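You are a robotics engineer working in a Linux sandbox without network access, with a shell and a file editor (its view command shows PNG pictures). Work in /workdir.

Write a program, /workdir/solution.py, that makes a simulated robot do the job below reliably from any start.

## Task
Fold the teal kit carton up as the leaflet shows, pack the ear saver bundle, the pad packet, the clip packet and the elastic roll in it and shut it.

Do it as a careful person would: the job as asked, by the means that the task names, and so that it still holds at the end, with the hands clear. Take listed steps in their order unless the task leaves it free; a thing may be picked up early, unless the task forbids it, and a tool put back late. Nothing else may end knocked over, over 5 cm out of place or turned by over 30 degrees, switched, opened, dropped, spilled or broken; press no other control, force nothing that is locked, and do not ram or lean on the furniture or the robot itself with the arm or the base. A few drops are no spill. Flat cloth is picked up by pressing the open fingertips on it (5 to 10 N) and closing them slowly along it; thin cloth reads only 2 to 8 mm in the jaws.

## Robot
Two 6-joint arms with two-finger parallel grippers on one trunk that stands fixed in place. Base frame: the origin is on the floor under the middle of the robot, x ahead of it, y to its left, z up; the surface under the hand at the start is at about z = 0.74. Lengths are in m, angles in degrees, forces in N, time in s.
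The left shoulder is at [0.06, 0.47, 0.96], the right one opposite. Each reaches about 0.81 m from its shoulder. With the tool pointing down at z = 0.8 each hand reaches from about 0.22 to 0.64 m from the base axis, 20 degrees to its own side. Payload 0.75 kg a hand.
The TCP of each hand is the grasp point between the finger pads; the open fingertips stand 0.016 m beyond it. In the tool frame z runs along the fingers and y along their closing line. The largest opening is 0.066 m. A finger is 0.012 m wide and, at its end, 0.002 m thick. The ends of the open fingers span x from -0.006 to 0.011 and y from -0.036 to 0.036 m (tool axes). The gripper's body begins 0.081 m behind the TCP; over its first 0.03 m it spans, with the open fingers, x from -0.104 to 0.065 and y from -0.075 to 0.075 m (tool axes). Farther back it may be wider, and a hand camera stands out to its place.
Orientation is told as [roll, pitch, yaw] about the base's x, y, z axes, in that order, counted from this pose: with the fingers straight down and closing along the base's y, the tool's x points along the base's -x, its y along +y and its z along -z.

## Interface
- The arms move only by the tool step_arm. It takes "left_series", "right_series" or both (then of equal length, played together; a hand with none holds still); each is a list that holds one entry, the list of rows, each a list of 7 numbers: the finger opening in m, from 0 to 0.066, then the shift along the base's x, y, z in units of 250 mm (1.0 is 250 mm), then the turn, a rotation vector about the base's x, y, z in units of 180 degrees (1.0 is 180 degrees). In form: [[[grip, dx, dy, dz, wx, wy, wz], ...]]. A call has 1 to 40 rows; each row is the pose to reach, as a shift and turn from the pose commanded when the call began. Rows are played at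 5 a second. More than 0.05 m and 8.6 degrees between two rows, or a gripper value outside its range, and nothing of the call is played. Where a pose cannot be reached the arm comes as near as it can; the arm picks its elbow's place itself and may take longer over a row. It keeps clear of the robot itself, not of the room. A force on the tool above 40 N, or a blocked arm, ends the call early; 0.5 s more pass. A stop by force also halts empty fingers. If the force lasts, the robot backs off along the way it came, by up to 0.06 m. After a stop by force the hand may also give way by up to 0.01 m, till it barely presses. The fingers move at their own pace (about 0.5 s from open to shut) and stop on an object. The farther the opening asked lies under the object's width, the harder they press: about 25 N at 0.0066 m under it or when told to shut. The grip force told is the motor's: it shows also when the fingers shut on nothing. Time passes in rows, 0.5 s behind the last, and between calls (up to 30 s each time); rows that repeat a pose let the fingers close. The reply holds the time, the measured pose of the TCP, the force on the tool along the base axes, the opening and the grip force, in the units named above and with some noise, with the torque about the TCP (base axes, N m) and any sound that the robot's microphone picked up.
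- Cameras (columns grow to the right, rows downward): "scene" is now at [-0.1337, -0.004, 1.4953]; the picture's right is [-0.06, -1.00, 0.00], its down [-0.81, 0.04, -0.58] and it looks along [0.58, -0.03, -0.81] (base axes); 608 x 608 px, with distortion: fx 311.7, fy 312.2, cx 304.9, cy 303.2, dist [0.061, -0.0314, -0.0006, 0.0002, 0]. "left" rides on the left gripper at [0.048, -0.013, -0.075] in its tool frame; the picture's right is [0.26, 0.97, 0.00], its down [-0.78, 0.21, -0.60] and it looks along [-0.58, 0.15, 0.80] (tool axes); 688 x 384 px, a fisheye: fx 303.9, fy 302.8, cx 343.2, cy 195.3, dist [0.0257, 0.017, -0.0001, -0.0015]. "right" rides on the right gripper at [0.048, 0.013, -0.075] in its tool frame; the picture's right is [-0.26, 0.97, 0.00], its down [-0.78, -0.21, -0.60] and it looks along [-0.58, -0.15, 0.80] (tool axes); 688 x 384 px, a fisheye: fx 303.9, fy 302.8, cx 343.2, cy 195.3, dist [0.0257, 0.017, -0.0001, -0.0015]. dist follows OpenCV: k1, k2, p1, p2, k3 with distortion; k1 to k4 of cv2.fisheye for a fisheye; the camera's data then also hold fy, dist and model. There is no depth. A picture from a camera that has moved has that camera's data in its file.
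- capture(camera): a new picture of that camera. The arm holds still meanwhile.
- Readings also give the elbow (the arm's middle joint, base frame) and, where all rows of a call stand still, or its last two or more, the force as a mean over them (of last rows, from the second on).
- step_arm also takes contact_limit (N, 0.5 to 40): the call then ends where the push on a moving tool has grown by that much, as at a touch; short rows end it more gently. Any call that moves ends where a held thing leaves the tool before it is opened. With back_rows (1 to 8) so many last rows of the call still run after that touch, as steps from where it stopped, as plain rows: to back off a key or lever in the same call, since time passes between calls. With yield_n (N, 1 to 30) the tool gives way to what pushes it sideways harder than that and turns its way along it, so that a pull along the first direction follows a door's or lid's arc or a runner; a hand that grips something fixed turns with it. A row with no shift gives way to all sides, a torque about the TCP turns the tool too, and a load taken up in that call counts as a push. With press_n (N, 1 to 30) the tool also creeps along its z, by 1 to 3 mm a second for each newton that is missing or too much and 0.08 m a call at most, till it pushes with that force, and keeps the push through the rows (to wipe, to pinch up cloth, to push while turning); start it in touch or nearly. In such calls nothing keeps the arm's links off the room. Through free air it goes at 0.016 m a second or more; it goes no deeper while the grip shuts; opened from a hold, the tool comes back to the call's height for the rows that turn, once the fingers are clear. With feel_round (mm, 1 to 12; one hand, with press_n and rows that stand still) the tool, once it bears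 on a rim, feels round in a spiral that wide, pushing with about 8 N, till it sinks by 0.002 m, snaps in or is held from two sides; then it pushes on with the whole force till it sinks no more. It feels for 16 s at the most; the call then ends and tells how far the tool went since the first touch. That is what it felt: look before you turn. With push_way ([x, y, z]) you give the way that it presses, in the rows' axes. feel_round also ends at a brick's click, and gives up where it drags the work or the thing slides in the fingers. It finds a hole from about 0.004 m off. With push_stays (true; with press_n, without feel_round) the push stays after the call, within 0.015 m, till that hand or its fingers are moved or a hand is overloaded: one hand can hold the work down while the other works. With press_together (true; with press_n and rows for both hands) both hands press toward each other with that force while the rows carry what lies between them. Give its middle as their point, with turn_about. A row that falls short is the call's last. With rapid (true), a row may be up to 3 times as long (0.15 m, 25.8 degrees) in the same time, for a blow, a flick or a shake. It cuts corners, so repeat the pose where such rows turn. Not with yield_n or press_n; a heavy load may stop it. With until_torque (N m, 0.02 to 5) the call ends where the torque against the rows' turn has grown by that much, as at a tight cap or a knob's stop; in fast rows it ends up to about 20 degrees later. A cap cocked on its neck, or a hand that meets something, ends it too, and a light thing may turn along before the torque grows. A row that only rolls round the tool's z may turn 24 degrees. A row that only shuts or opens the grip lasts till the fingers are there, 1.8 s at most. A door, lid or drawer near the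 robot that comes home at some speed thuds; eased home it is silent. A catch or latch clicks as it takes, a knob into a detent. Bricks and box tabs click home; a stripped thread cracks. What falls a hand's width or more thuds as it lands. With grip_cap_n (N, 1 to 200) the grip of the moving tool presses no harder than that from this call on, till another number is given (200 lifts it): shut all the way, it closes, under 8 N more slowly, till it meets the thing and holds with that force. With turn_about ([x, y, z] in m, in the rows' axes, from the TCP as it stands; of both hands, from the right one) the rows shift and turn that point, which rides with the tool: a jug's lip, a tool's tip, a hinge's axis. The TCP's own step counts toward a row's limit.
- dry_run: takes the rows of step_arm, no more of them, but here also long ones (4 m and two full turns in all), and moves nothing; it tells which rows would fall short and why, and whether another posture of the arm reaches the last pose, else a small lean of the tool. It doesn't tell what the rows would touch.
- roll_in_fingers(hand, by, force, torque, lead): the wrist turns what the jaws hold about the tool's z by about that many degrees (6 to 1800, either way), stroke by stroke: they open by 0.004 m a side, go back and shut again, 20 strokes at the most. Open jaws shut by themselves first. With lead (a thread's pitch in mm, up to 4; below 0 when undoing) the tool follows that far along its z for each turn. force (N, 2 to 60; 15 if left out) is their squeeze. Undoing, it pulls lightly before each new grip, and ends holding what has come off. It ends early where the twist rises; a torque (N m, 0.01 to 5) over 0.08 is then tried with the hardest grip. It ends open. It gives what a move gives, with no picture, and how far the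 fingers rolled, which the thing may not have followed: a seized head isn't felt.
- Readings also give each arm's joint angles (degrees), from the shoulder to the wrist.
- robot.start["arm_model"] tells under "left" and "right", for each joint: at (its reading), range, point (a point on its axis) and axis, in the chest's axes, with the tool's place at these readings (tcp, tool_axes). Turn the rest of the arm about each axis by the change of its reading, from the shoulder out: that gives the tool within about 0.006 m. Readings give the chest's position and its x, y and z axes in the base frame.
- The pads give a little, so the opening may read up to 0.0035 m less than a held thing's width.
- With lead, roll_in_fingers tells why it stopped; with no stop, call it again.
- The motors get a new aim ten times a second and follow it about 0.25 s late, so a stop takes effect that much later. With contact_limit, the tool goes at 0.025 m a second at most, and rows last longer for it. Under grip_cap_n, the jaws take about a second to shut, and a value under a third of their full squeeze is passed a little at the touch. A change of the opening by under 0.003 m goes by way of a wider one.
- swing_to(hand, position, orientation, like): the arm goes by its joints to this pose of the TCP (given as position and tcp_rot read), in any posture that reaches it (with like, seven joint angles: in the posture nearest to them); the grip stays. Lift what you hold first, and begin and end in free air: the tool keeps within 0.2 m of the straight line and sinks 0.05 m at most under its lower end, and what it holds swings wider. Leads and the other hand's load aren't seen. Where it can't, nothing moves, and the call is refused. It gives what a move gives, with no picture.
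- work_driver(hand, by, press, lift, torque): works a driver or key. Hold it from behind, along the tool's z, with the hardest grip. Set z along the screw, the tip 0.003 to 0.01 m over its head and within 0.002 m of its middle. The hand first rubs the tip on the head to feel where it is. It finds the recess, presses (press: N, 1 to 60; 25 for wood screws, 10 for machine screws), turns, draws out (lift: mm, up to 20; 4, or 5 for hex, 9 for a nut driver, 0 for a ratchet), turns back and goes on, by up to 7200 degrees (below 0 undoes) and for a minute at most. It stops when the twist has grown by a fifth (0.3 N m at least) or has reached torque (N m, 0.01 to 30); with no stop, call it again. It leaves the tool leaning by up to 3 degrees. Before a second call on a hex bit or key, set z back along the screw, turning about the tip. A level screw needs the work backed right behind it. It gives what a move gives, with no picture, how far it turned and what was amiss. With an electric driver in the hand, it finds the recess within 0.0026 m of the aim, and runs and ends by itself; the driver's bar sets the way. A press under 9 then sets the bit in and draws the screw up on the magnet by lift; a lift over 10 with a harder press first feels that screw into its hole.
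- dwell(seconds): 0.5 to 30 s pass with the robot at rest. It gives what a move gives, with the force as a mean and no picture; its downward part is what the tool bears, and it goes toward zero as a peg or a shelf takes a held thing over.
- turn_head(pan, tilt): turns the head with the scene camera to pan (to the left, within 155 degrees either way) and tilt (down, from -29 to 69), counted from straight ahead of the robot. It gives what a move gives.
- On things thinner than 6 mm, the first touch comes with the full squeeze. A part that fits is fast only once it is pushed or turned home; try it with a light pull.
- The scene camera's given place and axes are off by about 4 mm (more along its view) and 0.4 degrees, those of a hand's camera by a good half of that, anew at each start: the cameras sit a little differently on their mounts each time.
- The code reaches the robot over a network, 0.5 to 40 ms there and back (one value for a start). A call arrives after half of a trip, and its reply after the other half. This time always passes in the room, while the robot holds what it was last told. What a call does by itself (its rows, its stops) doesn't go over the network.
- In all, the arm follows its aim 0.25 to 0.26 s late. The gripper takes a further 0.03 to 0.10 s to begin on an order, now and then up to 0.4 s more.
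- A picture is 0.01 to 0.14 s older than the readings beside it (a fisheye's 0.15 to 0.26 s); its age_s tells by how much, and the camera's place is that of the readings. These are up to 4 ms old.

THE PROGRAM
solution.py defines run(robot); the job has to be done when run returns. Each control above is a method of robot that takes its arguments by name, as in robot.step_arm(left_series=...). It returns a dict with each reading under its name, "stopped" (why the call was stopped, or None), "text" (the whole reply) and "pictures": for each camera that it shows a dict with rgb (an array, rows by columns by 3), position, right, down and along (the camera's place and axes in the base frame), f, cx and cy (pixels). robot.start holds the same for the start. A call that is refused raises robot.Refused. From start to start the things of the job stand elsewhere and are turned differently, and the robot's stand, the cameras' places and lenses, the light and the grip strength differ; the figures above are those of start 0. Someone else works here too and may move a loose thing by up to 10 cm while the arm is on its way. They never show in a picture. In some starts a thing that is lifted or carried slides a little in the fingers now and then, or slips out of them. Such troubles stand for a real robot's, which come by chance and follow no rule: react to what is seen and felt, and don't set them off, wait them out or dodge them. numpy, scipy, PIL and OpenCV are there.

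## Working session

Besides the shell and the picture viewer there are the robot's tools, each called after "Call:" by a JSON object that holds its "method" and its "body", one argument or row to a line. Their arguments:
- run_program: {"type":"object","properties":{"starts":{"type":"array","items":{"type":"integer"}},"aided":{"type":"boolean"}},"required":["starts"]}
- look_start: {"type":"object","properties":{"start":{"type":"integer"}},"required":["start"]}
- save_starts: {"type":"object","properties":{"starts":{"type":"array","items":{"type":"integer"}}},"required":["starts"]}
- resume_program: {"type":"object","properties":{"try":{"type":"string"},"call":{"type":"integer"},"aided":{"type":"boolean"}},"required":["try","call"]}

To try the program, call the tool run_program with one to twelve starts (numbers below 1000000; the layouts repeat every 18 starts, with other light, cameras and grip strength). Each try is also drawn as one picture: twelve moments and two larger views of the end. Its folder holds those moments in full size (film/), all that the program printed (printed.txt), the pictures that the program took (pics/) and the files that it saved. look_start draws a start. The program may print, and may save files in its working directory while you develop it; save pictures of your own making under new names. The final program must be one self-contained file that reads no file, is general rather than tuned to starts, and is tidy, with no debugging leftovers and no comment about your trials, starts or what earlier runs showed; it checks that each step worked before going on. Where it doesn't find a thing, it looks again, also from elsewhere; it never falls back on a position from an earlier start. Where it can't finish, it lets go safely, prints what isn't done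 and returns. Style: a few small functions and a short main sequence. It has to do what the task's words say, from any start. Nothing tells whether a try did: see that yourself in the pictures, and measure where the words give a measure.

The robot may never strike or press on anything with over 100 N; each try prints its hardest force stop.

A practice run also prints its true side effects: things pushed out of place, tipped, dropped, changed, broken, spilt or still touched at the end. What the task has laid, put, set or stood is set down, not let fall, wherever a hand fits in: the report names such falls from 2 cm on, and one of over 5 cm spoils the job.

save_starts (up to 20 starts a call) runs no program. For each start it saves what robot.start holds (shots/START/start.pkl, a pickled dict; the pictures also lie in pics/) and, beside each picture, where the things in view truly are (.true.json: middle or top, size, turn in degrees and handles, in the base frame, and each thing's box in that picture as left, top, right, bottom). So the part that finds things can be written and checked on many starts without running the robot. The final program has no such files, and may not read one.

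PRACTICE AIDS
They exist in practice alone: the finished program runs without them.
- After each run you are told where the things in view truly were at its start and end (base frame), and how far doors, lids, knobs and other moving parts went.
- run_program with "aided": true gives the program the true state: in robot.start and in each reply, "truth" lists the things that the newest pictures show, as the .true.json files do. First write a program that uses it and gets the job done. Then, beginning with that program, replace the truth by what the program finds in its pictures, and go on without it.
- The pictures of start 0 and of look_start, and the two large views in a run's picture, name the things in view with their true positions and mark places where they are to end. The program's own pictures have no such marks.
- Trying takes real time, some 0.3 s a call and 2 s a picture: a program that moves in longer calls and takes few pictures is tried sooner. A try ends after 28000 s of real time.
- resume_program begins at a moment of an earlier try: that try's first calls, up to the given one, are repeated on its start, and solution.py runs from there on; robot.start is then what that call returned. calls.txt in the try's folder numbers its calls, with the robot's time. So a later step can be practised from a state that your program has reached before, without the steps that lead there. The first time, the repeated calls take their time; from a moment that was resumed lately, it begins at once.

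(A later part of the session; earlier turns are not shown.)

View /workdir/pics/a.png

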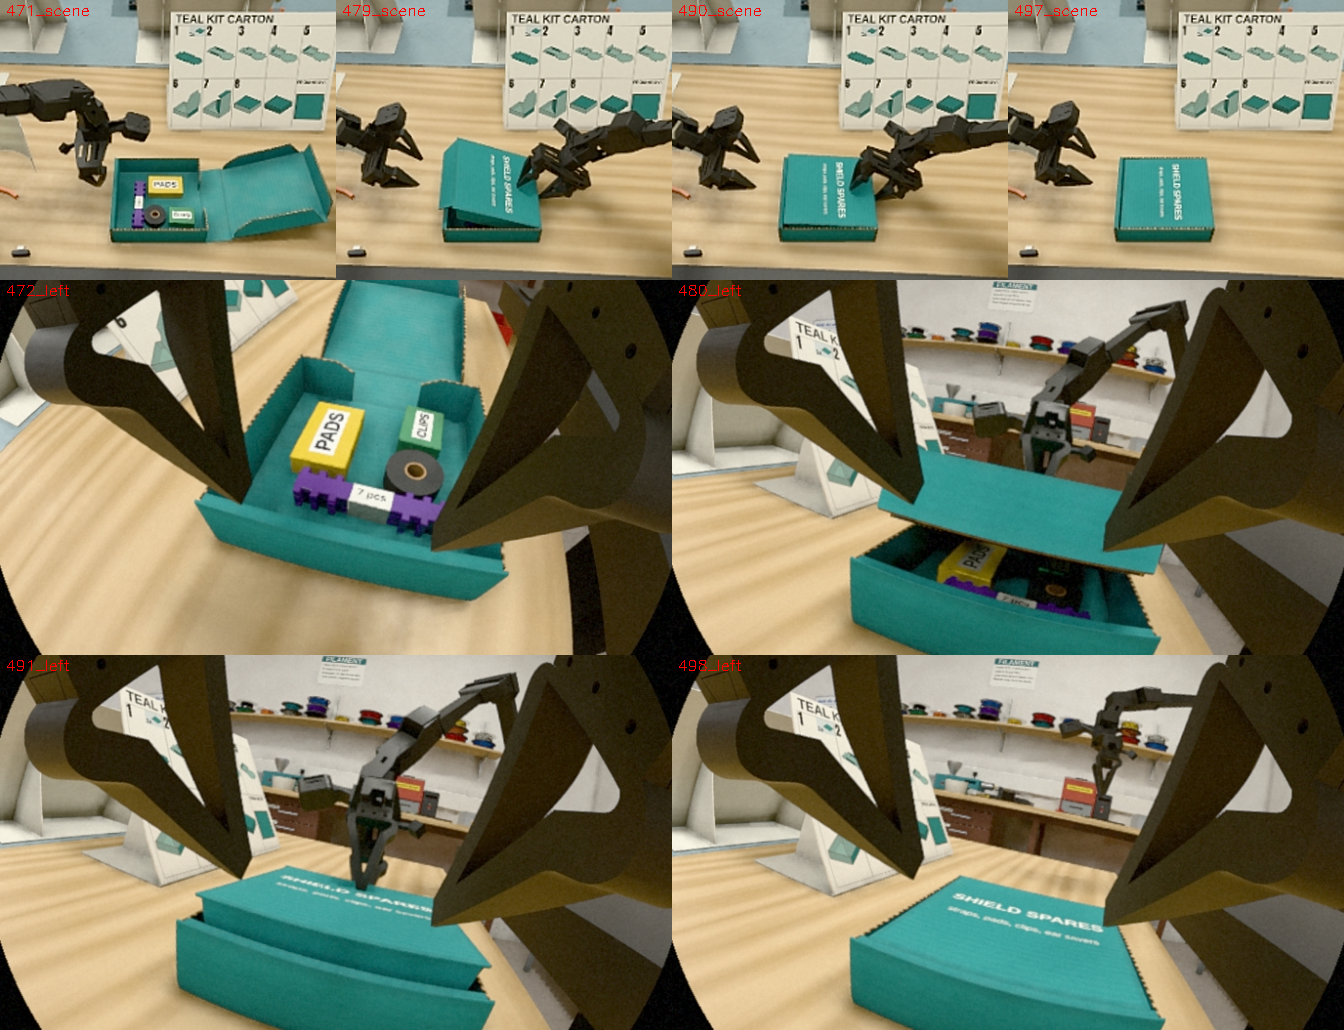

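```bash
cd /workdir; cat runs/074*/out.txt | cut -c1-140; sed -n '/free/,$p' runs/082*/out.txt | head -50 | cut -c1-140
```

```text
64 see 439,-231/168.9 err -5,-3/-1.1
66 hold r e-1,-2,0 F10 g0.0/25 C444,-228,741/170/0
67 slid r e-2,1,0 F10 g0.0/26 C416,-145,741/173/0
71 see 410,-149/172.9 err -4,-4/-1.1
74 see 409,-147/172.8 err -5,-2/-1.2
76 hold l e1,2,0 F16 g0.0/26 C414,-145,741/174/0
79 see 408,-150/172.9 err -6,-5/-1.1
81 hold r e-2,-1,0 F10 g0.0/25 
82 slid r e-3,0,0 F10 g0.0/26 C423,-144,741/178/0
86 see 418,-147/177.5 err -5,-3/-0.5
89 see 418,-147/177.4 err -5,-3/-0.6
92 see 419,-148/177.3 err -4,-4/-0.7
95 edge -0.5 r e2,0,0 F-2 g48.1/1 
97 grip r e-3,-1,-1 F6 g46.3/27 
100 free r e1,0,-1 F-1 g47.6/0 ls=17 
103 see 418,-148/177.9 err -5,-4/-1.1
106 edge 0.5 r e-3,0,0 F0 g48.4/1 
108 grip r e0,0,0 F8 g46.3/28 
111 free r e0,0,-1 F-2 g48.4/0 rs=18 
116 see 414,-141/178.2 err -4,-2/-0.8 rs=17(18)
119 nip r e-1,-2,0 F13 g55.9/9 C417,-139,741/179/0
120 top r e-2,-1,-2 F12 g46.3/10 rs=66 
122 nip r e2,-2,0 F8 g42.1/8 rs=32 C414,-139,741/179/0
123 top r e2,-2,1 F15 g39.8/12 rs=82 
125 nip r e3,-2,0 F9 g34.6/6 rs=45 C411,-139,741/179/0
STOP 19 stopped in row 11 (right hand): the held thing left the tool; the commanded pose
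129 face r e-3,0,1 F12 g1.8/32 rs=135 C402,-138,741/179/0
131 carried r e3,4,4 F6 g1.8/33 rs=89 C387,-153,741/179/0
135 over r e-3,1,2 F17 g23.4/0 rbe=-26 rs=145 rfe=-26 C387,-151,741/179/0
137 rest r e0,-1,-1 F-4 g60.3/0 rbe=-12 rs=86 rfe=-12 C390,-153,741/179/0
140 see 386,-155/178.7 err -4,-2/-0.3 ls=18(17) rbe=1(-12) rfe=1(-12)
143 nip r e-3,-2,0 F12 g57.7/9 
144 top r e-3,-3,-2 F12 g46.3/7 ls=66 C385,-154,741/178/0
146 nip r e-4,-2,0 F14 g42.9/9 ls=33 C387,-153,741/179/0
147 top r e-3,1,0 F15 g39.0/12 ls=83 
STOP 12 stopped in row 6 (right hand): the force on the tool passed its limit at 40 N (t
152 nip r e-5,0,0 F13 g35.9/6 ls=45 
STOP 19 stopped in row 11 (right hand): the held thing left the tool; the commanded pose
158 face r e2,-2,2 F9 g1.8/32 ls=135 C396,-154,741/179/0
160 carried r e2,-1,5 F2 g1.8/33 ls=90 C396,-118,742/180/0
164 over r e5,-1,6 F12 g21.3/6 ls=144 lbe=-19 lfe=-18 
166 rest r e0,-1,-1 F-2 g60.3/0 ls=84 lbe=-5 lfe=-5 C390,-119,741/180/0
== mark 4 call 167 t 303.2 
170 see 385,-122/179.7 err -5,-3/-0.3 rs=84(85) ls=84(84) rbe=1(-12) rfe=1(-11)
173 hold l e-1,1,0 F15 g0.0/6 
175 see 385,-123/179.8 err -5,-4/-0.2 rfe=1(-11)
177 ear over r e5,-5,1 F-1 g4.2/0 bw=-2 ls=103 lbe=14 C387,-117,742/179/0
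178 ear rest r e0,0,-3 F-3 g62.1/0 bw=0 ls=84 lbe=6 C378,-119,741/175/0
180 see 373,-123/174.0 err -5,-4/-1.0 rfe=1(-11) lbe=-7(6)
182 ear over r e0,-1,0 F0 g6.0/11 ls=87 lbe=172 
183 ear rest r e-1,0,-2 F-2 g61.6/0 ls=84 lbe=93 
STOP 14 row 11 (row 11: the arm would meet the robot's body; short by 0.011 m and 0.0 de
STOP 20 row 4 (row 4: the arm would meet the robot's body; short by 0.004 m and 3.0 degr
Traceback (most recent call last):
  File "solution.py", line 1392, in run
    if FIRST<=i<STOP: step(b); mark(b,i+1)
                      ~~~~^^^
  File "solution.py", line 1020, in fold_ears
    fold_ear(bench, hand, side, end)
    ~~~~~~~~^^^^^^^^^^^^^^^^^^^^^^^^
  File "solution.py", line 1002, in fold_ear
    hand.go(*path[1:], path[-1].but(squeeze=0.005), step=0.012, wait=1, cap=27)
    ~~~~~~~^^^^^^^^^^^^^^^^^^^^^^^^^^^^^^^^^^^^^^^^^^^^^^^^^^^^^^^^^^^^^^^^^^^^
  File "solution.py", line 239, in go
    done = self.play(aims[:40], **({'grip_cap_n': cap} if cap else {}))
  File "solution.py", line 219, in play
    self.take_stock()
    ~~~~~~~~~~~~~~~^^
  File "solution.py", line 227, in take_stock
    if all(hand.swing(hand.here()) for hand in (self, self.other)):
       ~~~^^^^^^^^^^^^^^^^^^^^^^^^^^^^^^^^^^^^^^^^^^^^^^^^^^^^^^^^
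  File "solution.py", line 227, in <genexpr>
    if all(hand.swing(hand.here()) for hand in (self, self.other)):
           ~~~~~~~~~~^^^^^^^^^^^^^
  File "solution.py", line 180, in swing
    self.reply = self.other.reply = self.robot.swing_to(hand=self.side, position=tcp.tolist(),
                                    ~~~~~~~~~~~~~~~~~~~^^^^^^^^^^^^^^^^^^^^^^^^^^^^^^^^^^^^^^^
  File "solution.py", line 1351, in f
    r=getattr(s.r,n)(**k); LOG.append((n,k,r)); note(r)
Refused: it found no way there; nothing moved

100 free r e0,0,-1 F0 g48.6/0 ls=17 
103 see 418,-149/178.6 err -5,-3/-0.4
106 edge 0.2 r e-3,-1,0 F1 g48.9/1 
108 grip r e0,-1,0 F7 g46.3/26 
111 free r e0,0,-2 F-2 g48.1/0 rs=18 
116 see 414,-143/178.9 err -4,-2/-1.1 rs=17(18)
119 nip r e-1,-2,0 F12 g55.6/9 C417,-141,741/180/0
120 top r e-1,-1,-2 F12 g46.0/10 rs=67 C419,-141,741/180/0
122 nip r e1,-2,0 F9 g41.9/8 rs=32 C414,-142,741/180/0
123 top r e2,-2,1 F14 g39.5/12 rs=82 
125 nip r e2,-2,0 F9 g35.4/5 rs=44 C410,-141,741/180/0
126 face r e-3,0,1 F11 g2.1/33 rs=132 C403,-140,741/180/0
128 carried r e1,2,3 F1 g1.8/34 rs=89 C385,-154,741/179/0
132 over r e-4,1,4 F18 g17.2/8 rbe=-42 rs=152 rfe=-41 C387,-153,741/179/0
134 rest r e0,-1,-1 F-2 g59.8/0 rbe=-16 rs=88 rfe=-16 C389,-155,741/179/0
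137 see 384,-158/178.3 err -5,-3/-0.7 ls=17(17) rbe=1(-16) rfe=1(-16)
140 nip r e-1,-2,0 F7 g53.8/7 
141 top r e-2,-1,-1 F12 g46.3/13 ls=67 C386,-155,741/179/0
143 nip r e-5,-2,0 F13 g42.6/8 ls=33 
144 top r e-3,0,0 F14 g38.7/12 ls=84 
146 nip r e-6,-1,0 F19 g36.1/8 ls=46 C389,-155,741/179/0
STOP 19 stopped in row 7 (right hand): the held thing left the tool; the commanded pose 
150 face r e7,2,20 F26 g32.2/26 ls=84 C385,-152,741/178/0
152 carried r e0,-1,2 F1 g1.8/33 ls=89 C393,-118,742/181/0
156 over r e4,-1,4 F11 g15.1/6 ls=139 lbe=-7 lfe=-7 C376,-118,741/181/0
158 rest r e0,0,-4 F-3 g59.5/0 ls=80 lbe=-0 lfe=-0 C371,-119,741/182/0
== mark 4 call 159 t 295.1 
162 see 366,-122/180.9 err -5,-3/-1.1 rs=88(87) ls=80(80) rbe=1(-16) rfe=1(-16)
165 hold l e0,2,0 F16 g0.0/6 
167 see 367,-123/180.8 err -4,-4/-1.2 rbe=3(-16) rfe=2(-16)
169 ear bent r e1,0,0 F-1 g61.6/0 lbe=92 
170 ear over r e0,-1,0 F0 g6.2/5 ls=87 lbe=172 
171 ear rest r e1,0,-2 F-3 g62.4/0 ls=80 lbe=93 
173 see 367,-123/181.0 err -4,-5/-1.0 rbe=2(-16) rfe=2(-16) lbe=93(93)
175 ear bent r e1,0,0 F-1 g62.4/0 rbe=91 
176 ear over r e0,-1,0 F0 g5.2/26 rbe=172 rs=90 
177 ear rest r e1,0,-1 F-2 g62.1/0 rbe=91 rs=86 
179 see 366,-121/180.9 err -5,-3/-1.1 rbe=90(91) rfe=2(-16)
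183 hold r e-1,-1,0 F15 g0.0/0 C367,-112,741/182/0
185 see 362,-113/181.4 err -5,-1/-0.6 rfe=-2(-16)
187 ear bent l e0,2,-1 F0 g61.6/0 lfe=90 
188 ear over l e1,2,1 F0 g19.5/0 ls=82 lfe=151 
189 ear rest l e0,0,-2 F-2 g61.6/0 ls=80 lfe=81 
191 see 363,-114/181.2 err -4,-2/-0.8 rfe=-3(-16) lfe=82(81)
193 ear bent l e0,2,0 F0 g61.6/0 rfe=92 
194 ear over l e0,0,1 F-1 g19.2/0 rfe=153 
195 ear rest l e0,1,-2 F-4 g62.4/0 rfe=82 
197 see 361,-111/181.6 err -6,1/-0.4 rfe=82(82)
== mark 5 call 199 t 384.3 C363,-115,741/182/0
203 see 358,-118/181.3 err -5,-3/-0.7
```

```bash
cd /workdir; wc -l src/*.py; cat mk.py; cat src/a_arm.py
```

```text
  263 src/a_arm.py
  131 src/b_carton.py
   40 src/b_kit.py
  248 src/c_see.py
   97 src/d_bench.py
  497 src/e_fold.py
  144 src/f_pack.py
   28 src/g_main.py
   60 src/x_debug.py
 1508 total
"""mk.py final | mk.py stop [run first [extra.py]]"""
import sys,glob,pickle,base64,zlib
src=''.join(open(f).read().rstrip('\n')+'\n' for f in sorted(glob.glob('src/[a-g]_*.py')))
if sys.argv[1]=='final':
    src=''.join(l for l in src.splitlines(True) if '# DEBUG' not in l)
else:
    src+=open('src/x_debug.py').read()+'STOP=%s\n'%sys.argv[1]
    if len(sys.argv)>2:
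        d=sorted(glob.glob('runs/*'))[-1] if sys.argv[2]=='-' else glob.glob('runs/'+sys.argv[2]+'*')[0]
        key=int(sys.argv[3]) if sys.argv[3].isdigit() else sys.argv[3]
        call,s=pickle.load(open(d+'/states.pkl','rb'))[key]
        src+='FIRST=%s; BASE=%d; STATE=%r\n'%(key if isinstance(key,int) else 99,call,base64.b64encode(zlib.compress(pickle.dumps(s))).decode())
        print('resume',d[5:],call)
    if len(sys.argv)>4: src+=open(sys.argv[4]).read()
compile(src,'s','exec'); open('solution.py','w').write(src)
"""Folds the teal kit carton as its leaflet shows, packs the four parts of the kit in it and shuts it."""
import re
from collections import namedtuple
from contextlib import suppress
from functools import cached_property, partial

import cv2
import numpy as np
from scipy import ndimage
from scipy.optimize import least_squares
from scipy.spatial import cKDTree
from scipy.spatial.transform import Rotation

X, Y, UP = np.eye(3)
TABLE = 0.74


class Failed(Exception):
    """A step could not be done."""


# ---------------------------------------------------------------- geometry

def unit(v):
    return np.asarray(v, float) / np.linalg.norm(v)


def turn(axis, degrees):
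    return Rotation.from_rotvec(np.radians(degrees) * np.asarray(axis, float)).as_matrix()


def toward(a, b, degrees):
    """Direction a, turned by so many degrees toward the direction b that is square to it."""
    return a * np.cos(np.radians(degrees)) + b * np.sin(np.radians(degrees))


def tool(along, closing):
    """Tool axes with the fingers pointing along one direction and closing along another."""
    z = unit(along)
    y = unit(closing - z * (closing @ z))
    return np.stack([np.cross(y, z), y, z], 1)


def leaning(heading, lean):
    """Tool axes with the fingers pointing down and, by lean degrees, toward a level heading."""
    return tool(toward(-UP, heading, lean), np.cross(UP, heading))


# ---------------------------------------------------------------- arms

DOWN = np.diag([-1.0, 1.0, -1.0])
SHOULDER = {'left': np.array([0.06, 0.47, 0.96]), 'right': np.array([0.06, -0.47, 0.96])}
DECK = np.array([0.187, 0, 0.842])
UPPER_ARM, FOREARM, WRIST_TO_TCP, TCP_TO_TIP, ELBOW_BEND = 0.30585, 0.3, 0.1998, 0.016, 11.227
FLANGE = turn(Y, -90) @ DOWN
JOINT_STIFFNESS = np.array([145, 265, 227, 100, 100, 10.4])
EASY_JOINTS = np.array([[-120, -70, 30, -170, 15, -170], [120, 66, 142, 170, 122, 170]])


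def links(side, q):
    """For joint angles q: the TCP, the tool axes, and each joint's axis and place."""
    waist = turn(UP, q[0])
    forearm = waist @ turn(Y, q[1] + q[2] - 90)
    rolled = forearm @ turn(X, q[3])
    axes = rolled @ turn(Y, q[4]) @ turn(X, q[5]) @ FLANGE
    elbow = SHOULDER[side] + toward(UP, waist[:, 0], q[1] + ELBOW_BEND) * UPPER_ARM
    wrist = elbow + forearm[:, 0] * FOREARM
    hinges = np.array([UP, waist[:, 1], waist[:, 1], forearm[:, 0], rolled[:, 1], axes[:, 2]])
    return wrist + axes[:, 2] * WRIST_TO_TCP, axes, hinges, np.array([SHOULDER[side]] * 2 + [elbow] + [wrist] * 3)


def forward(side, q):
    return links(side, q)[:2]


def inverse(side, tcp, axes):
    wrist = tcp - axes[:, 2] * WRIST_TO_TCP - SHOULDER[side]
    out = np.hypot(*wrist[:2])
    far = min(np.linalg.norm(wrist), UPPER_ARM + FOREARM - 1e-4)
    waist = np.degrees(np.arctan2(wrist[1], wrist[0]))
    rise = np.arccos((UPPER_ARM ** 2 + far ** 2 - FOREARM ** 2) / (2 * UPPER_ARM * far))
    inner = np.arccos((UPPER_ARM ** 2 + FOREARM ** 2 - far ** 2) / (2 * UPPER_ARM * FOREARM))
    shoulder = np.degrees(np.arctan2(out, wrist[2]) - rise) - ELBOW_BEND
    elbow = 180 - np.degrees(inner) + ELBOW_BEND
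    m = (turn(UP, waist) @ turn(Y, shoulder + elbow - 90)).T @ axes @ FLANGE.T
    hand = np.arctan2(m[1, 0], -m[2, 0]), np.arccos(np.clip(m[0, 0], -1, 1)), np.arctan2(m[0, 1], m[0, 2])
    return np.array([waist, shoulder, elbow, *np.degrees(hand)])


def lag(side, q, motion=0.0, push=np.zeros(3)):
    """Degrees by which the soft joints stay off their command, from weight, friction and a push at the tips."""
    tcp, axes, hinges, places = links(side, q)
    upper, fore = np.sin(np.radians(q[1] + ELBOW_BEND)), np.sin(np.radians(q[1] + q[2]))
    hand = hinges @ np.cross(UP, axes[:, 2])
    sag = np.array([0, 1.03 * upper + 0.78 * fore, 0.38 * fore, 0, 0, 0]) + hand * [0, 0.12, 0.21, 0.19, 0.13, 0]
    friction = np.array([0.16, 0.57 + 0.42 * sag[1], 0.4 + 0.09 * sag[2], 0.14, 0.23, 0.19])
    torque = np.cross(hinges, tcp + axes[:, 2] * TCP_TO_TIP - places) @ push
    return sag - motion * friction - np.degrees(torque / JOINT_STIFFNESS)


def within_a_row(start, goal):
    """The pose nearest to goal that one row may reach from start."""
    shift, spin = goal[0] - start[0], Rotation.from_matrix(goal[1] @ start[1].T).as_rotvec()
    return (start[0] + shift / max(1, np.linalg.norm(shift) / 0.048),
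            Rotation.from_rotvec(spin / max(1, np.linalg.norm(spin) / 0.14)).as_matrix() @ start[1])


class Aim:
    """Where a fingertip is to be: finger -1 or 1, or 0 for the middle between them.

    The jaws are expected to stand at gap and are told to go to gap less squeeze.
    """

    def __init__(self, tip, axes, gap=0.0, finger=0, push=np.zeros(3), squeeze=0.0):
        self.tip, self.axes, self.gap = np.asarray(tip, float), axes, gap
        self.finger, self.push, self.squeeze = finger, push, squeeze

    def but(self, **changes):
        return Aim(**{**vars(self), **changes})

    def moved(self, shift):
        return self.but(tip=self.tip + shift, push=np.zeros(3))

    def point(self, finger, gap):
        return self.tip + self.axes[:, 1] * (finger * gap - self.finger * self.gap) / 2

    def joints(self, side):
        return inverse(side, self.point(0, 0) - self.axes[:, 2] * TCP_TO_TIP, self.axes)

    def steps_to(self, goal, step, swing):
        start = self.point(goal.finger, goal.gap)
        spin = Rotation.from_matrix(goal.axes @ self.axes.T).as_rotvec()
        count = 1 + int(max(np.linalg.norm(goal.tip - start) / step, np.degrees(np.linalg.norm(spin)) / swing,
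                            np.linalg.norm(goal.push - self.push) / 5))
        return [goal.but(tip=start + (goal.tip - start) * f, push=self.push + (goal.push - self.push) * f,
                         axes=Rotation.from_rotvec(spin * f).as_matrix() @ self.axes)
                for f in np.arange(1, count + 1) / count]


class Hand:
    """One arm, moved by the true place of its fingertips."""

    def __init__(self, robot, side):
        self.robot, self.side, self.reply = robot, side, robot.start
        self.offsets = np.zeros(6)
        self.aim = self.here().but(gap=np.clip(self.width, 0, 0.066))
        self.command = self.other = None
        self.clicks = 0

    @property
    def width(self):
        return self.reply[self.side + '_width']

    @property
    def grip(self):
        return self.reply[self.side + '_grip_force']

    def read_joints(self):
        axes = Rotation.from_euler('xyz', self.reply[self.side + '_tcp_rot'], degrees=True).as_matrix() @ DOWN
        return inverse(self.side, np.array(self.reply[self.side + '_position']), axes)

    def here(self):
        tcp, axes = forward(self.side, self.read_joints() + self.offsets)
        return Aim(tcp + axes[:, 2] * TCP_TO_TIP, axes, self.width)

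    def error(self):
        """How far the fingertip stays off its aim."""
        return self.here().point(self.aim.finger, self.aim.gap) - self.aim.tip

    def leeway(self, *aims):
        """The degrees that the most strained joint has to spare at these aims."""
        q = np.array([aim.joints(self.side) for aim in aims])
        return np.minimum(q - EASY_JOINTS[0], EASY_JOINTS[1] - q).min()

    def swing(self, aim):
        """Goes to the aim by the joints, which also makes the arm's commanded pose known."""
        q = aim.joints(self.side)
        tcp, axes = forward(self.side, q - self.offsets - lag(self.side, q))
        angles = Rotation.from_matrix(axes @ DOWN).as_euler('xyz', degrees=True)
        self.reply = self.other.reply = self.robot.swing_to(hand=self.side, position=tcp.tolist(),
                                                            orientation=angles.tolist())
        self.command = tcp, axes
        self.aim = self.aim.but(tip=aim.point(0, 0), axes=aim.axes, finger=0, push=np.zeros(3))
        return not self.reply['stopped']

    def row(self, pose, gap):
        origin, axes = self.command
        return [float(np.clip(gap, 0, 0.066)), *((pose[0] - origin) / 0.25).tolist(),
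                *(Rotation.from_matrix(pose[1] @ axes.T).as_rotvec() / np.pi).tolist()]

    def can_reach(self, aim):
        """Whether the joints have leeway at the aim and the robot lets the hand come down on it."""
        if self.leeway(aim) < 0:
            return False
        joints = [aim.moved(UP * height).joints(self.side) - self.offsets for height in (0.075, 0)]
        reply = self.robot.dry_run(**{self.side + '_series': [[self.row(forward(self.side, q), aim.gap) for q in joints]]})
        return 'fall short' not in reply['text']

    def play(self, aims, **options):
        """Plays one row for each aim and returns how many of them are done with."""
        joints = np.array([aim.joints(self.side) for aim in [self.aim] + aims])
        motion = np.clip(np.diff(joints, axis=0) / 0.03, -1, 1)
        arrived = np.flatnonzero(~motion[1:].any(1)) + 1
        motion[arrived] = motion[arrived - 1]
        rows, pose = [], self.command
        for q, moving, aim in zip(joints[1:], motion, aims):
            pose = within_a_row(pose, forward(self.side, q - self.offsets - lag(self.side, q, moving, aim.push)))
            rows.append(self.row(pose, aim.gap - aim.squeeze))
        self.reply = self.other.reply = self.robot.step_arm(**{self.side + '_series': [rows]}, **options)
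        self.clicks += self.reply.get('heard', '').count('click')
        short = next((text for key, text in self.reply.items() if 'out of reach' in key), None)
        if not self.reply['stopped'] and not short:
            self.aim, self.command = aims[-1], pose
            return len(aims)
        say('STOP', len(rows), (self.reply['stopped'] or short)[:80])  # DEBUG
        row = re.search(r'row (\d+)', self.reply['stopped'] or short)
        last = min(int(row[1]), len(aims)) if row else len(aims)
        self.aim, held = aims[last - 1], self.other.aim
        self.take_stock()
        if held.push.any():
            self.other.go(held)
        return last if short else last - 1

    def take_stock(self):
        """Makes the commanded poses of both arms known again, since a stop of either resets both."""
        for clear in (0, 0, 0.004, 0.01):
            with suppress(self.robot.Refused):
                if self.swing(self.here().moved((X + UP) * clear)) and self.other.swing(self.other.here()):
                    return
        raise Failed('the arms keep stopping')

    def go(self, *goals, step=0.025, swing=7, wait=0, cap=None):
        """Moves through the goals, waits so many rows at the last, and carries on after a jolt has stopped it."""
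        aims = []
        for start, goal in zip((self.aim,) + goals, goals):
            aims += start.steps_to(goal, step, swing)
        aims += aims[-1:] * (2 + wait)
        stops = 0
        while aims:
            done = self.play(aims[:40], **({'grip_cap_n': cap} if cap else {}))
            stopped, aims = done < len(aims[:40]), aims[done:]
            if stopped:
                stops += 1
                if stops > 4:
                    raise Failed(f'the {self.side} arm is blocked')
                aims = self.aim.steps_to(aims[0], step, swing) + aims[1:]

    def rise(self, height=0.08):
        self.go(self.aim.moved(UP * 0.002), self.aim.moved(UP * height))

    def shut(self, force=27):
        self.go(self.aim.but(tip=self.aim.point(0, 0), finger=0, gap=0.0), wait=3, cap=force)
        return self.width

    def open(self, gap):
        self.go(self.aim.but(tip=self.aim.point(0, 0), finger=0, gap=gap, squeeze=0.0))

    def press(self, point, axes, force=22):
        """Sets the shut fingers on a point and leaves them pressing down there."""
        aim = Aim(point, axes)
        self.go(aim.moved(UP * 0.08), aim.moved(UP * 0.006))
        self.go(aim.but(push=-UP * force), step=0.003)
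```

```bash
cd /workdir; cat src/b_carton.py src/b_kit.py src/c_see.py
```

```text
# ---------------------------------------------------------------- the carton

SIDE, END, WALL, WING, CARD = 0.0965, 0.1016, 0.0533, 0.092, 0.003
NEAR, FAR, BACK, FRONT = 1, -1, 1, -1


def mirrored(*half):
    return [*half, *[(-x, y) for x, y in half[::-1]]]


def blank():
    """Each panel's parent, a point of its crease, its way out from there and its outline, in mm on the flat blank."""
    yield 'base', None, (0, 0), X, mirrored((96.5, -101.6), (96.5, 101.7))
    for s in (NEAR, FAR):
        yield ('side', s), 'base', (96.5 * s, 0), X * s, np.multiply(
            [(96.5, -98.3), (149.8, -98.3), (149.8, 98.3), (96.5, 98.3)], (s, 1))
        for e in (BACK, FRONT):
            yield ('ear', s, e), ('side', s), (0, 98.3 * e), Y * e, np.multiply(
                [(100.6, 98.3), (148, 98.3), (148, 138), (138, 157.6), (100.6, 157.6)], (s, e))
    yield 'front', 'base', (0, -101.6), -Y, mirrored((96.7, -101.6), (96.7, -154.5))
    yield 'top', 'front', (0, -154.5), -Y, mirrored((94.2, -154.5), (94, -161.3))
    yield 'inner', 'top', (0, -161.3), -Y, mirrored((94, -161.3), (91, -213), (71, -213), (69, -216), (38, -216), (36, -213))
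    yield 'back', 'base', (0, 101.7), Y, mirrored((96.6, 101.7), (96.6, 154.8))
    yield 'lid', 'back', (0, 154.8), Y, mirrored((92, 154.8), (92, 347.8))
    for s in (NEAR, FAR):
        yield ('wing', s), 'lid', (92 * s, 0), X * s, np.multiply(
            [(92, 160.3), (103.7, 164.2), (116, 175), (126.5, 190), (136.8, 210.5), (136.8, 322.5), (92, 340)], (s, 1))
    yield 'flap', 'lid', (0, 347.8), Y, mirrored((87, 347.8), (75, 391.3))


Panel = namedtuple('Panel', 'parent crease out outline')
PANELS = {name: Panel(parent, np.r_[crease, 0] / 1000, out, np.pad(outline, [(0, 0), (0, 1)]) / 1000)
          for name, parent, crease, out, outline in blank()}


def carries(name, other):
    return other is not None and (other == name or carries(name, PANELS[other].parent))


class Rim:
    """Points along the edges of all panels of the flat blank."""

    def __init__(self):
        self.chart = np.full((1300, 640), -1, np.int16)
        points, outward, panels = [], [], []
        for k, panel in enumerate(PANELS.values()):
            cv2.fillPoly(self.chart, [self.cells(panel.outline)], k)
            sense = np.sign(cv2.contourArea(self.cells(panel.outline), True))
            for a, b in zip(panel.outline, np.roll(panel.outline, -1, 0)):
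                count = 1 + int(np.linalg.norm(b - a) / 0.003)
                points += list(np.linspace(a, b, 2 * count + 1)[1::2])
                outward += [np.cross(unit(b - a), UP) * sense] * count
                panels += [k] * count
        self.points, self.outward, self.panel = np.array(points), np.array(outward), np.array(panels)
        self.neighbour = self.panel_at(self.points + self.outward * 0.001)
        self.moved_by = np.array([[carries(name, other) for name in PANELS] for other in PANELS])[self.panel]

    @staticmethod
    def cells(points):
        return np.clip(points[..., :2] * 2000 + (320.5, 460.5), 0, (639, 1299)).astype(np.int32)

    def panel_at(self, points):
        cells = self.cells(points)
        return self.chart[cells[..., 1], cells[..., 0]]


RIM = Rim()


class Carton:
    """Where the carton lies, with its x toward the near side and its y toward the lid, and how far each panel is folded."""

    def __init__(self, x, y, yaw=180.0, folds=()):
        self.origin, self.yaw, self.axes = np.array([x, y, TABLE]), yaw, turn(UP, yaw)
        self.folds = {**dict.fromkeys(PANELS, 0.0), **dict(folds)}

    def at(self, *point):
        return self.origin + self.axes @ point

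    def on(self, name, point):
        """Where a point of a panel, given on the flat blank, is now."""
        axes, shift = (part[list(PANELS).index(name)] for part in self.frames)
        return axes @ point + shift

    def distance(self, other):
        return max(np.linalg.norm(self.at(0, y, 0) - other.at(0, y, 0)) for y in (-0.15, 0.25))

    def folded(self, folds):
        return Carton(*self.origin[:2], self.yaw, {**self.folds, **folds})

    def changed(self, x, y, yaw, *folds):
        """The carton shifted, turned and folded further by so much."""
        more = dict(zip(list(PANELS)[1:], folds))
        return Carton(*self.origin[:2] + (x, y), self.yaw + yaw, {k: a + more.get(k, 0) for k, a in self.folds.items()})

    @cached_property
    def frames(self):
        """For each panel, the turn and the shift that take its points from the flat blank to where they are."""
        frames = {None: (self.axes, self.origin + UP * CARD / 2)}
        for name, panel in PANELS.items():
            axes, shift = frames[panel.parent]
            folded = axes @ turn(np.cross(panel.out, UP), self.folds[name])
            frames[name] = folded, shift + (axes - folded) @ panel.crease
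        return tuple(np.array(part[1:]) for part in zip(*frames.values()))

    def outlines(self):
        return [panel.outline @ axes.T + shift for panel, axes, shift in zip(PANELS.values(), *self.frames)]

    def edges_seen_from(self, eye):
        """Which rim points bound a teal face for that eye, where they are, and which way is out of the face."""
        axes, shifts = self.frames
        eyes = np.einsum('kji,kj->ki', axes, eye - shifts)
        face = np.sign(eyes[:, 2])
        index = np.flatnonzero((RIM.neighbour < 0) | (face[RIM.neighbour] != face[RIM.panel]))
        k = RIM.panel[index]
        points = np.einsum('nij,nj->ni', axes[k], RIM.points[index] + np.outer(face[k], UP * CARD / 2)) + shifts[k]
        rays = (points - eye) @ axes
        reach = -eyes[:, None, 2] / (rays[..., 2] + 1e-12)
        pierced = RIM.panel_at(eyes[:, None] + rays * reach[..., None]) == np.arange(len(axes))[:, None]
        seen = ~(pierced & (reach > 0) & (reach < 0.995)).any(0)
        return index[seen], points[seen], np.einsum('nij,nj->ni', axes[k], RIM.outward[index])[seen]

    def rates(self, index, points, slopes):
        """How a measure with these slopes at these rim points grows with each argument of changed."""
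        axes, shifts = self.frames
        hinges = np.einsum('kij,kj->ki', axes, [np.cross(p.out, UP) if p.parent else UP for p in PANELS.values()])
        creases = np.einsum('kij,kj->ki', axes, [p.crease for p in PANELS.values()]) + shifts
        turning = np.cross(points, slopes) @ hinges.T - slopes @ np.cross(hinges, creases).T
        return np.c_[slopes[:, :2], np.radians(turning) * RIM.moved_by[index]]


# ---------------------------------------------------------------- the kit

def rectangle(length, width):
    return np.array([(1, 1, 0), (-1, 1, 0), (-1, -1, 0), (1, -1, 0)]) * (length / 2, width / 2, 0)


class Part(namedtuple('Part', 'name colour length width x y yaw', defaults=(0.42, 0.1, 0.0))):
    HEIGHT = 0.021

    @property
    def middle(self):
        return np.array([self.x, self.y, TABLE])

    @property
    def round(self):
        return self.length == self.width

    def changed(self, x, y, yaw):
        return self._replace(x=self.x + x, y=self.y + y, yaw=self.yaw + yaw)

    def symmetries(self):
        """The same part, told with each yaw along which the hand can take it."""
        across = self._replace(length=self.width, width=self.length, yaw=self.yaw + 90)
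        return [part.changed(0, 0, yaw) for part in (self, across) if part.width < 0.06
                for yaw in range(0, 360, 20 if self.round else 180)]

    def outlines(self):
        foot = rectangle(self.length, self.width)
        if self.round:
            foot = np.array([toward(X, Y, angle) for angle in range(0, 360, 20)]) * self.width / 2
        foot = foot @ turn(UP, self.yaw).T + self.middle
        return [np.r_[foot, foot + UP * self.HEIGHT]]


KIT = [Part('ear saver bundle', 'purple', 0.12, 0.024), Part('pad packet', 'yellow', 0.08, 0.048),
       Part('clip packet', 'green', 0.056, 0.04), Part('elastic roll', 'black', 0.05, 0.05)]
SLOTS = {'ear saver bundle': (0, -0.05, 0), 'pad packet': (-0.04, 0.018, 90),
         'clip packet': (0.042, 0.054, 90), 'elastic roll': (0.04, -0.006, 90)}


# ---------------------------------------------------------------- seeing

CELL = 0.0025
GRID = np.stack(np.meshgrid(np.arange(0, 0.8, CELL), np.arange(-0.9, 0.54, CELL), indexing='ij'), -1)


def frame(place, axes):
    return np.r_[np.c_[axes, place], [[0, 0, 0, 1]]]


def nudge(change):
    return frame(change[:3], Rotation.from_rotvec(change[3:]).as_matrix())


def drawn(outlines):
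    """A map of the table that is true inside these outlines."""
    chart = np.zeros(GRID.shape[:2], np.uint8)
    for outline in outlines:
        cells = (np.asarray(outline)[:, :2] - GRID[0, 0])[:, ::-1] / CELL
        cv2.fillConvexPoly(chart, cv2.convexHull(np.round(cells * 16).astype(np.int32)), 1, shift=4)
    return chart > 0


def widened(chart, margin):
    return cv2.dilate(chart.astype(np.uint8), cv2.getStructuringElement(cv2.MORPH_ELLIPSE, (1 + 2 * round(margin / CELL),) * 2)) > 0


def marked(chart, points):
    cells = np.clip(np.round((points[..., :2] - GRID[0, 0]) / CELL), 0, np.subtract(chart.shape, 1)).astype(int)
    return chart[cells[..., 0], cells[..., 1]]


def tealness(rgb):
    return (np.minimum(rgb[..., 1], rgb[..., 2]) - rgb[..., 0]) / (rgb.sum(-1) + 30)


class Camera:
    def __init__(self, name, hand=None):
        self.name, self.hand, self.error = name, hand, np.zeros(6)


class View:
    """A picture, the place of its camera and the edges of the teal faces in it."""

    def __init__(self, camera, picture):
        self.camera, self.picture, self.rgb = camera, picture, picture['rgb'].astype(np.float32)
        self.mount = frame(picture['position'], np.transpose([picture[k] for k in ('right', 'down', 'along')]))
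        if camera.hand:
            self.joints, self.gap = camera.hand.read_joints(), camera.hand.width
            self.mount = np.linalg.inv(frame(*forward(camera.name, self.joints))) @ self.mount
        self.pose = self.reckoned_pose()
        self.certainty = np.zeros((6, 6))

    def reckoned_pose(self):
        hand, pose = self.camera.hand, self.mount @ nudge(self.camera.error)
        return frame(*forward(hand.side, self.joints + hand.offsets)) @ pose if hand else pose

    def project(self, points, pose=None):
        pose, lens, k = self.pose if pose is None else pose, self.picture, self.picture['dist']
        x, y, z = np.moveaxis((points - pose[:3, 3]) @ pose[:3, :3], -1, 0)
        if lens['model'] == 'fisheye':
            radius = np.hypot(x, y) + 1e-12
            angle = np.arctan2(radius, z)
            u, v = np.array([x, y]) / radius * angle * np.polyval([*k[::-1], 1], np.minimum(angle, 1.6) ** 2)
        else:
            x, y = x / z, y / z
            r2 = x * x + y * y
            scale = np.polyval([k[4], k[1], k[0], 1], r2) + 2 * k[2] * y + 2 * k[3] * x
            u, v = x * scale + k[3] * r2, y * scale + k[2] * r2
        return np.stack([lens['cx'] + lens['f'] * u, lens['cy'] + lens['fy'] * v], -1)

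    @cached_property
    def colours(self):
        """Maps of the table that tell where each colour shows, judged against the colour of the wood."""
        r, g, b = np.moveaxis(self.rgb, -1, 0) / (self.rgb.sum(-1) + 30)
        wood = np.median(self.rgb[(abs(r - b - 0.17) < 0.09) & (abs(g - b - 0.09) < 0.06) & (r + g + b > 0.88)], 0)
        pixels = self.project(np.dstack([GRID, np.full(GRID.shape[:2], TABLE)])).astype(np.float32)
        picture = np.where(self.fingers()[..., None], np.nan, self.rgb / wood * (0.41, 0.34, 0.25))
        chart = cv2.remap(picture, pixels, None, cv2.INTER_LINEAR, borderValue=(np.nan,) * 3)
        light = chart.sum(-1)
        r, g, b = np.moveaxis(chart, -1, 0) / np.maximum(light, 0.45)
        return {'wood': (abs(r - b - 0.185) < 0.075) & (abs(g - b - 0.1) < 0.055) & (light > 0.45),
                'teal': (b - r > 0.08) & (abs(g - b) < 0.06),
                'purple': (b - g > 0.05) & (r > g),
                'yellow': np.where(abs(r - g - 0.07) < 0.07, np.clip(((g - b - 0.1) * light) / 0.1, 0, 1), 0),
                'green': (g - r > 0.04) & (g - b > 0.06),
                'black': (light < 0.5) & (np.ptp([r, g, b], axis=0) < 0.13)}

    def cast(self, points):
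        """Where the points show in those maps."""
        eye = self.pose[:3, 3]
        return eye + (points - eye) * (TABLE - eye[2]) / (points[..., 2:] - eye[2])

    def fingers(self):
        mask = np.zeros(self.rgb.shape[:2], np.uint8)
        for side in (-1, 1) if self.camera.hand else ():
            slices = [self.project(np.array([(0.002 + x * (0.009 + 0.2 * back), side * (self.gap / 2 + y), TCP_TO_TIP - back)
                                             for x in (-1, 1) for y in (-0.001, 0.004 + 0.6 * back)]), self.mount)
                      for back in np.linspace(0, 0.08, 6)]
            for pair in zip(slices, slices[1:]):
                cv2.fillConvexPoly(mask, cv2.convexHull(np.vstack(pair).astype(np.int32)), 1)
        return cv2.dilate(mask, np.ones((21, 21))) > 0

    @cached_property
    def edges(self):
        """Pixels where teal borders on table, paper or a cut edge, and the direction out of the teal at each."""
        smooth = cv2.GaussianBlur(self.rgb, (0, 0), 0.7)
        warmth = self.rgb[..., 0] - self.rgb[..., 1:].mean(-1)
        slope = np.dstack([ndimage.gaussian_filter(warmth, 1.1, order) for order in ((0, 1), (1, 0))])
        steep = np.linalg.norm(slope, axis=-1)
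        rows, columns = np.nonzero((steep > 4) & ~self.fingers())
        pixels, out = np.c_[columns, rows], slope[rows, columns] / steep[rows, columns, None]

        def probe(image, distance):
            return ndimage.map_coordinates(image, (pixels + out * distance).T[::-1], order=1)

        before, peak, after = (probe(steep, d) for d in (-1, 0, 1))
        teal, red = tealness(smooth), probe(smooth[..., 0], 2.5) / np.percentile(smooth[..., 0], 90)
        good = ((peak > before) & (peak >= after) & (probe(teal, -2.5) > 0.08) & (probe(teal, 2.5) < 0.02)
                & ((red > 0.6) | (red > 0.25) & (probe(teal, 2.5) < -0.1)))
        shift = (after - before)[good] / (2 * (2 * peak - before - after)[good])
        return pixels[good] + out[good] * shift[:, None], out[good]

    def match(self, carton, reach):
        """Pairs edge pixels with rim points within reach; gives these, their normals in the picture and the misses."""
        index, points, outward = carton.edges_seen_from(self.pose[:3, 3])
        pixels = self.project(points)
        face = carton.frames[0][RIM.panel[index], :, 2]
        along, out = (self.project(points + way * 1e-4) - pixels for way in (np.cross(face, outward), outward))
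        normals = along[:, ::-1] * (1, -1) / (np.linalg.norm(along, axis=1, keepdims=True) + 1e-12)
        normals *= np.sign((normals * out).sum(1, keepdims=True))
        seen, seen_out = self.edges
        distance, k = cKDTree(np.c_[pixels, normals * (6 + reach)]).query(np.c_[seen, seen_out * (6 + reach)])
        near = distance < reach + (5 if self.camera.hand else 2)
        k = k[near]
        return index[k], points[k], normals[k], ((seen[near] - pixels[k]) * normals[k]).sum(1)


def fit(carton, views, reaches, slack, give):
    """Moves the carton, its folds and the cameras until the rim lies on the edges seen.

    slack tells for each view, in m and radians, and give for the folds, in degrees, how far off they may have been.
    """
    count = len(PANELS) + 2
    spread = np.concatenate([[0.05, 0.05, 15], np.broadcast_to(give, count - 3), np.repeat(slack, 3)])
    total = np.zeros(len(spread))
    for reach in reaches:
        normal, pull = np.diag(spread ** -2), -total / spread ** 2
        for i, view in enumerate(views):
            within = reach if view.camera.hand else max(1.5, reach / 5)
            index, points, normals, misses = view.match(carton, within)
            pixels, axes, eye = view.project(points), view.pose[:3, :3], view.pose[:3, 3]
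            slopes = np.stack([((view.project(points + way * 1e-5) - pixels) * normals).sum(1) / 1e-5 for way in np.eye(3)], 1)
            own = slice(count + 6 * i, count + 6 * i + 6)
            rates = np.zeros((len(misses), len(spread)))
            rates[:, :count] = carton.rates(index, points, slopes)
            rates[:, own] = -np.c_[slopes @ axes, np.cross(points - eye, slopes) @ axes]
            weighted = rates.T * np.clip(1 - (misses / within) ** 2, 0, 1) ** 2 / within ** 2
            normal, pull, view.certainty = normal + weighted @ rates, pull + weighted @ misses, weighted[own] @ rates[:, own]
        step = np.linalg.solve(normal, pull)
        total, carton = total + step, carton.changed(*step[:count])
        for view, change in zip(views, step[count:].reshape(-1, 6)):
            view.pose = view.pose @ nudge(change)
    return carton


def search(thing, view, evidence, turns, rim=0):
    """Slides and turns a thing's shape over a map of evidence for it, which counts against it in a rim of so many cells.

    Returns the thing where it fits best, or None if it fits nowhere.
    """
    spectrum, best = np.fft.rfft2(cv2.GaussianBlur(evidence * 1.0, (0, 0), 1)), (0.0,)
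    for yaw in turns:
        shape = drawn(view.cast(outline) for outline in thing.changed(0, 0, yaw).outlines())
        template = np.fft.rfft2(2.0 * shape - widened(shape, rim * CELL)).conj() / shape.sum()
        scores = np.fft.fftshift(np.fft.irfft2(spectrum * template, shape.shape))
        shift = (np.unravel_index(scores.argmax(), shape.shape) - np.array(shape.shape) // 2) * CELL
        best = max(best, (scores.max(), *shift, yaw))
    search.score = best[0]  # DEBUG
    return thing.changed(*best[1:]) if best[0] > 0.18 else None


def agreement(carton, views):
    """How much of the edges seen the carton's rim explains."""
    total = 0.0
    for view in views:
        _, points, _, misses = view.match(carton, 12 if view.camera.hand else 2)
        size = np.linalg.norm(points - view.pose[:3, 3], axis=1) / view.picture['f']
        total += np.clip(1 - (misses * size / 0.004) ** 2, 0, 1) @ size
    return total


def refold(carton, views, name):
    """The carton with one panel folded as far as explains the views best."""
    return max([carton] + [carton.folded({name: angle}) for angle in range(-30, 121, 6)],
               key=lambda c: agreement(c, views) + 0.012 * (c is carton))


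def calibrate(cameras, views):
    """Finds the joints' offsets and the cameras' mounting errors from views fitted to the carton at rest.

    Returns how badly a typical view then agrees with its fit, in standard errors.
    """
    hands = [camera.hand for camera in cameras if camera.hand]
    spreads = ([np.repeat((0.003, 0.005) if camera.hand else (0.006, 0.008), 3) for camera in cameras]
               + [np.array([1.0, 1.0, 1.0, 2.0, 2.0, 2.0])] * len(hands) + [np.array([0.1, 0.1, 0, 0, 0, 0.1])])
    floor = np.diag(np.repeat((0.0003, 0.0015), 3) ** 2)
    weights = [np.linalg.inv(np.linalg.cholesky(np.linalg.inv(view.certainty + np.eye(6)) + floor)) for view in views]

    def misses(values):
        parts = iter(values.reshape(-1, 6) * spreads)
        for camera in cameras:
            camera.error = next(parts)
        for hand in hands:
            hand.offsets = next(parts)
        result, shift = [values], nudge(next(parts))
        for view, weight in zip(views, weights):
            miss = np.linalg.inv(shift @ view.pose) @ view.reckoned_pose()
            result.append(weight @ np.r_[miss[:3, 3], (miss - miss.T)[[2, 0, 1], [1, 2, 0]] / 2])
        return np.concatenate(result)

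    values = least_squares(misses, np.zeros(6 * len(spreads)), loss='soft_l1', f_scale=2, max_nfev=25).x
    say('cal', np.linalg.norm(misses(values)[len(values):].reshape(-1, 6), axis=1).round(1), *[h.offsets.round(1) for h in hands])  # DEBUG
    return np.median(np.linalg.norm(misses(values)[len(values):].reshape(-1, 6), axis=1))


def find_carton(expected, views, doubtful=(), turns=range(-24, 25, 4)):
    """The carton as the views show it, or None; the first view is the scene camera's."""
    carton = search(expected, views[0], 1.0 * views[0].colours['teal'] - views[0].colours['wood'], turns)
    if carton is None:
        return None
    slack = [(0.0007, 0.002) if view.camera.hand else (0.0015, 0.001) for view in views]
    carton = fit(carton, views[:1], [25, 15, 10], slack[:1], 0.5)
    carton = fit(carton, views, [14, 9], slack, 0.5)
    for name in doubtful:
        carton = refold(carton, views, name)
    return fit(carton, views, [12, 8, 5, 4, 3, 3], slack, [8 if name in doubtful else 3 for name in list(PANELS)[1:]])


def find_part(expected, view, within):
    """The part as the view shows it within that distance of where it is expected, or None."""
    near = np.linalg.norm(GRID - expected.middle[:2], axis=-1) < within + expected.length
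    evidence = view.colours[expected.colour] * near
    coarse, fine, rim = ([0], [0], 7) if expected.round else (range(-84, 85, 12), range(-16, 17, 2), 4)
    part = search(expected, view, evidence, coarse, rim)
    return part and search(part, view, evidence, fine, rim)
```

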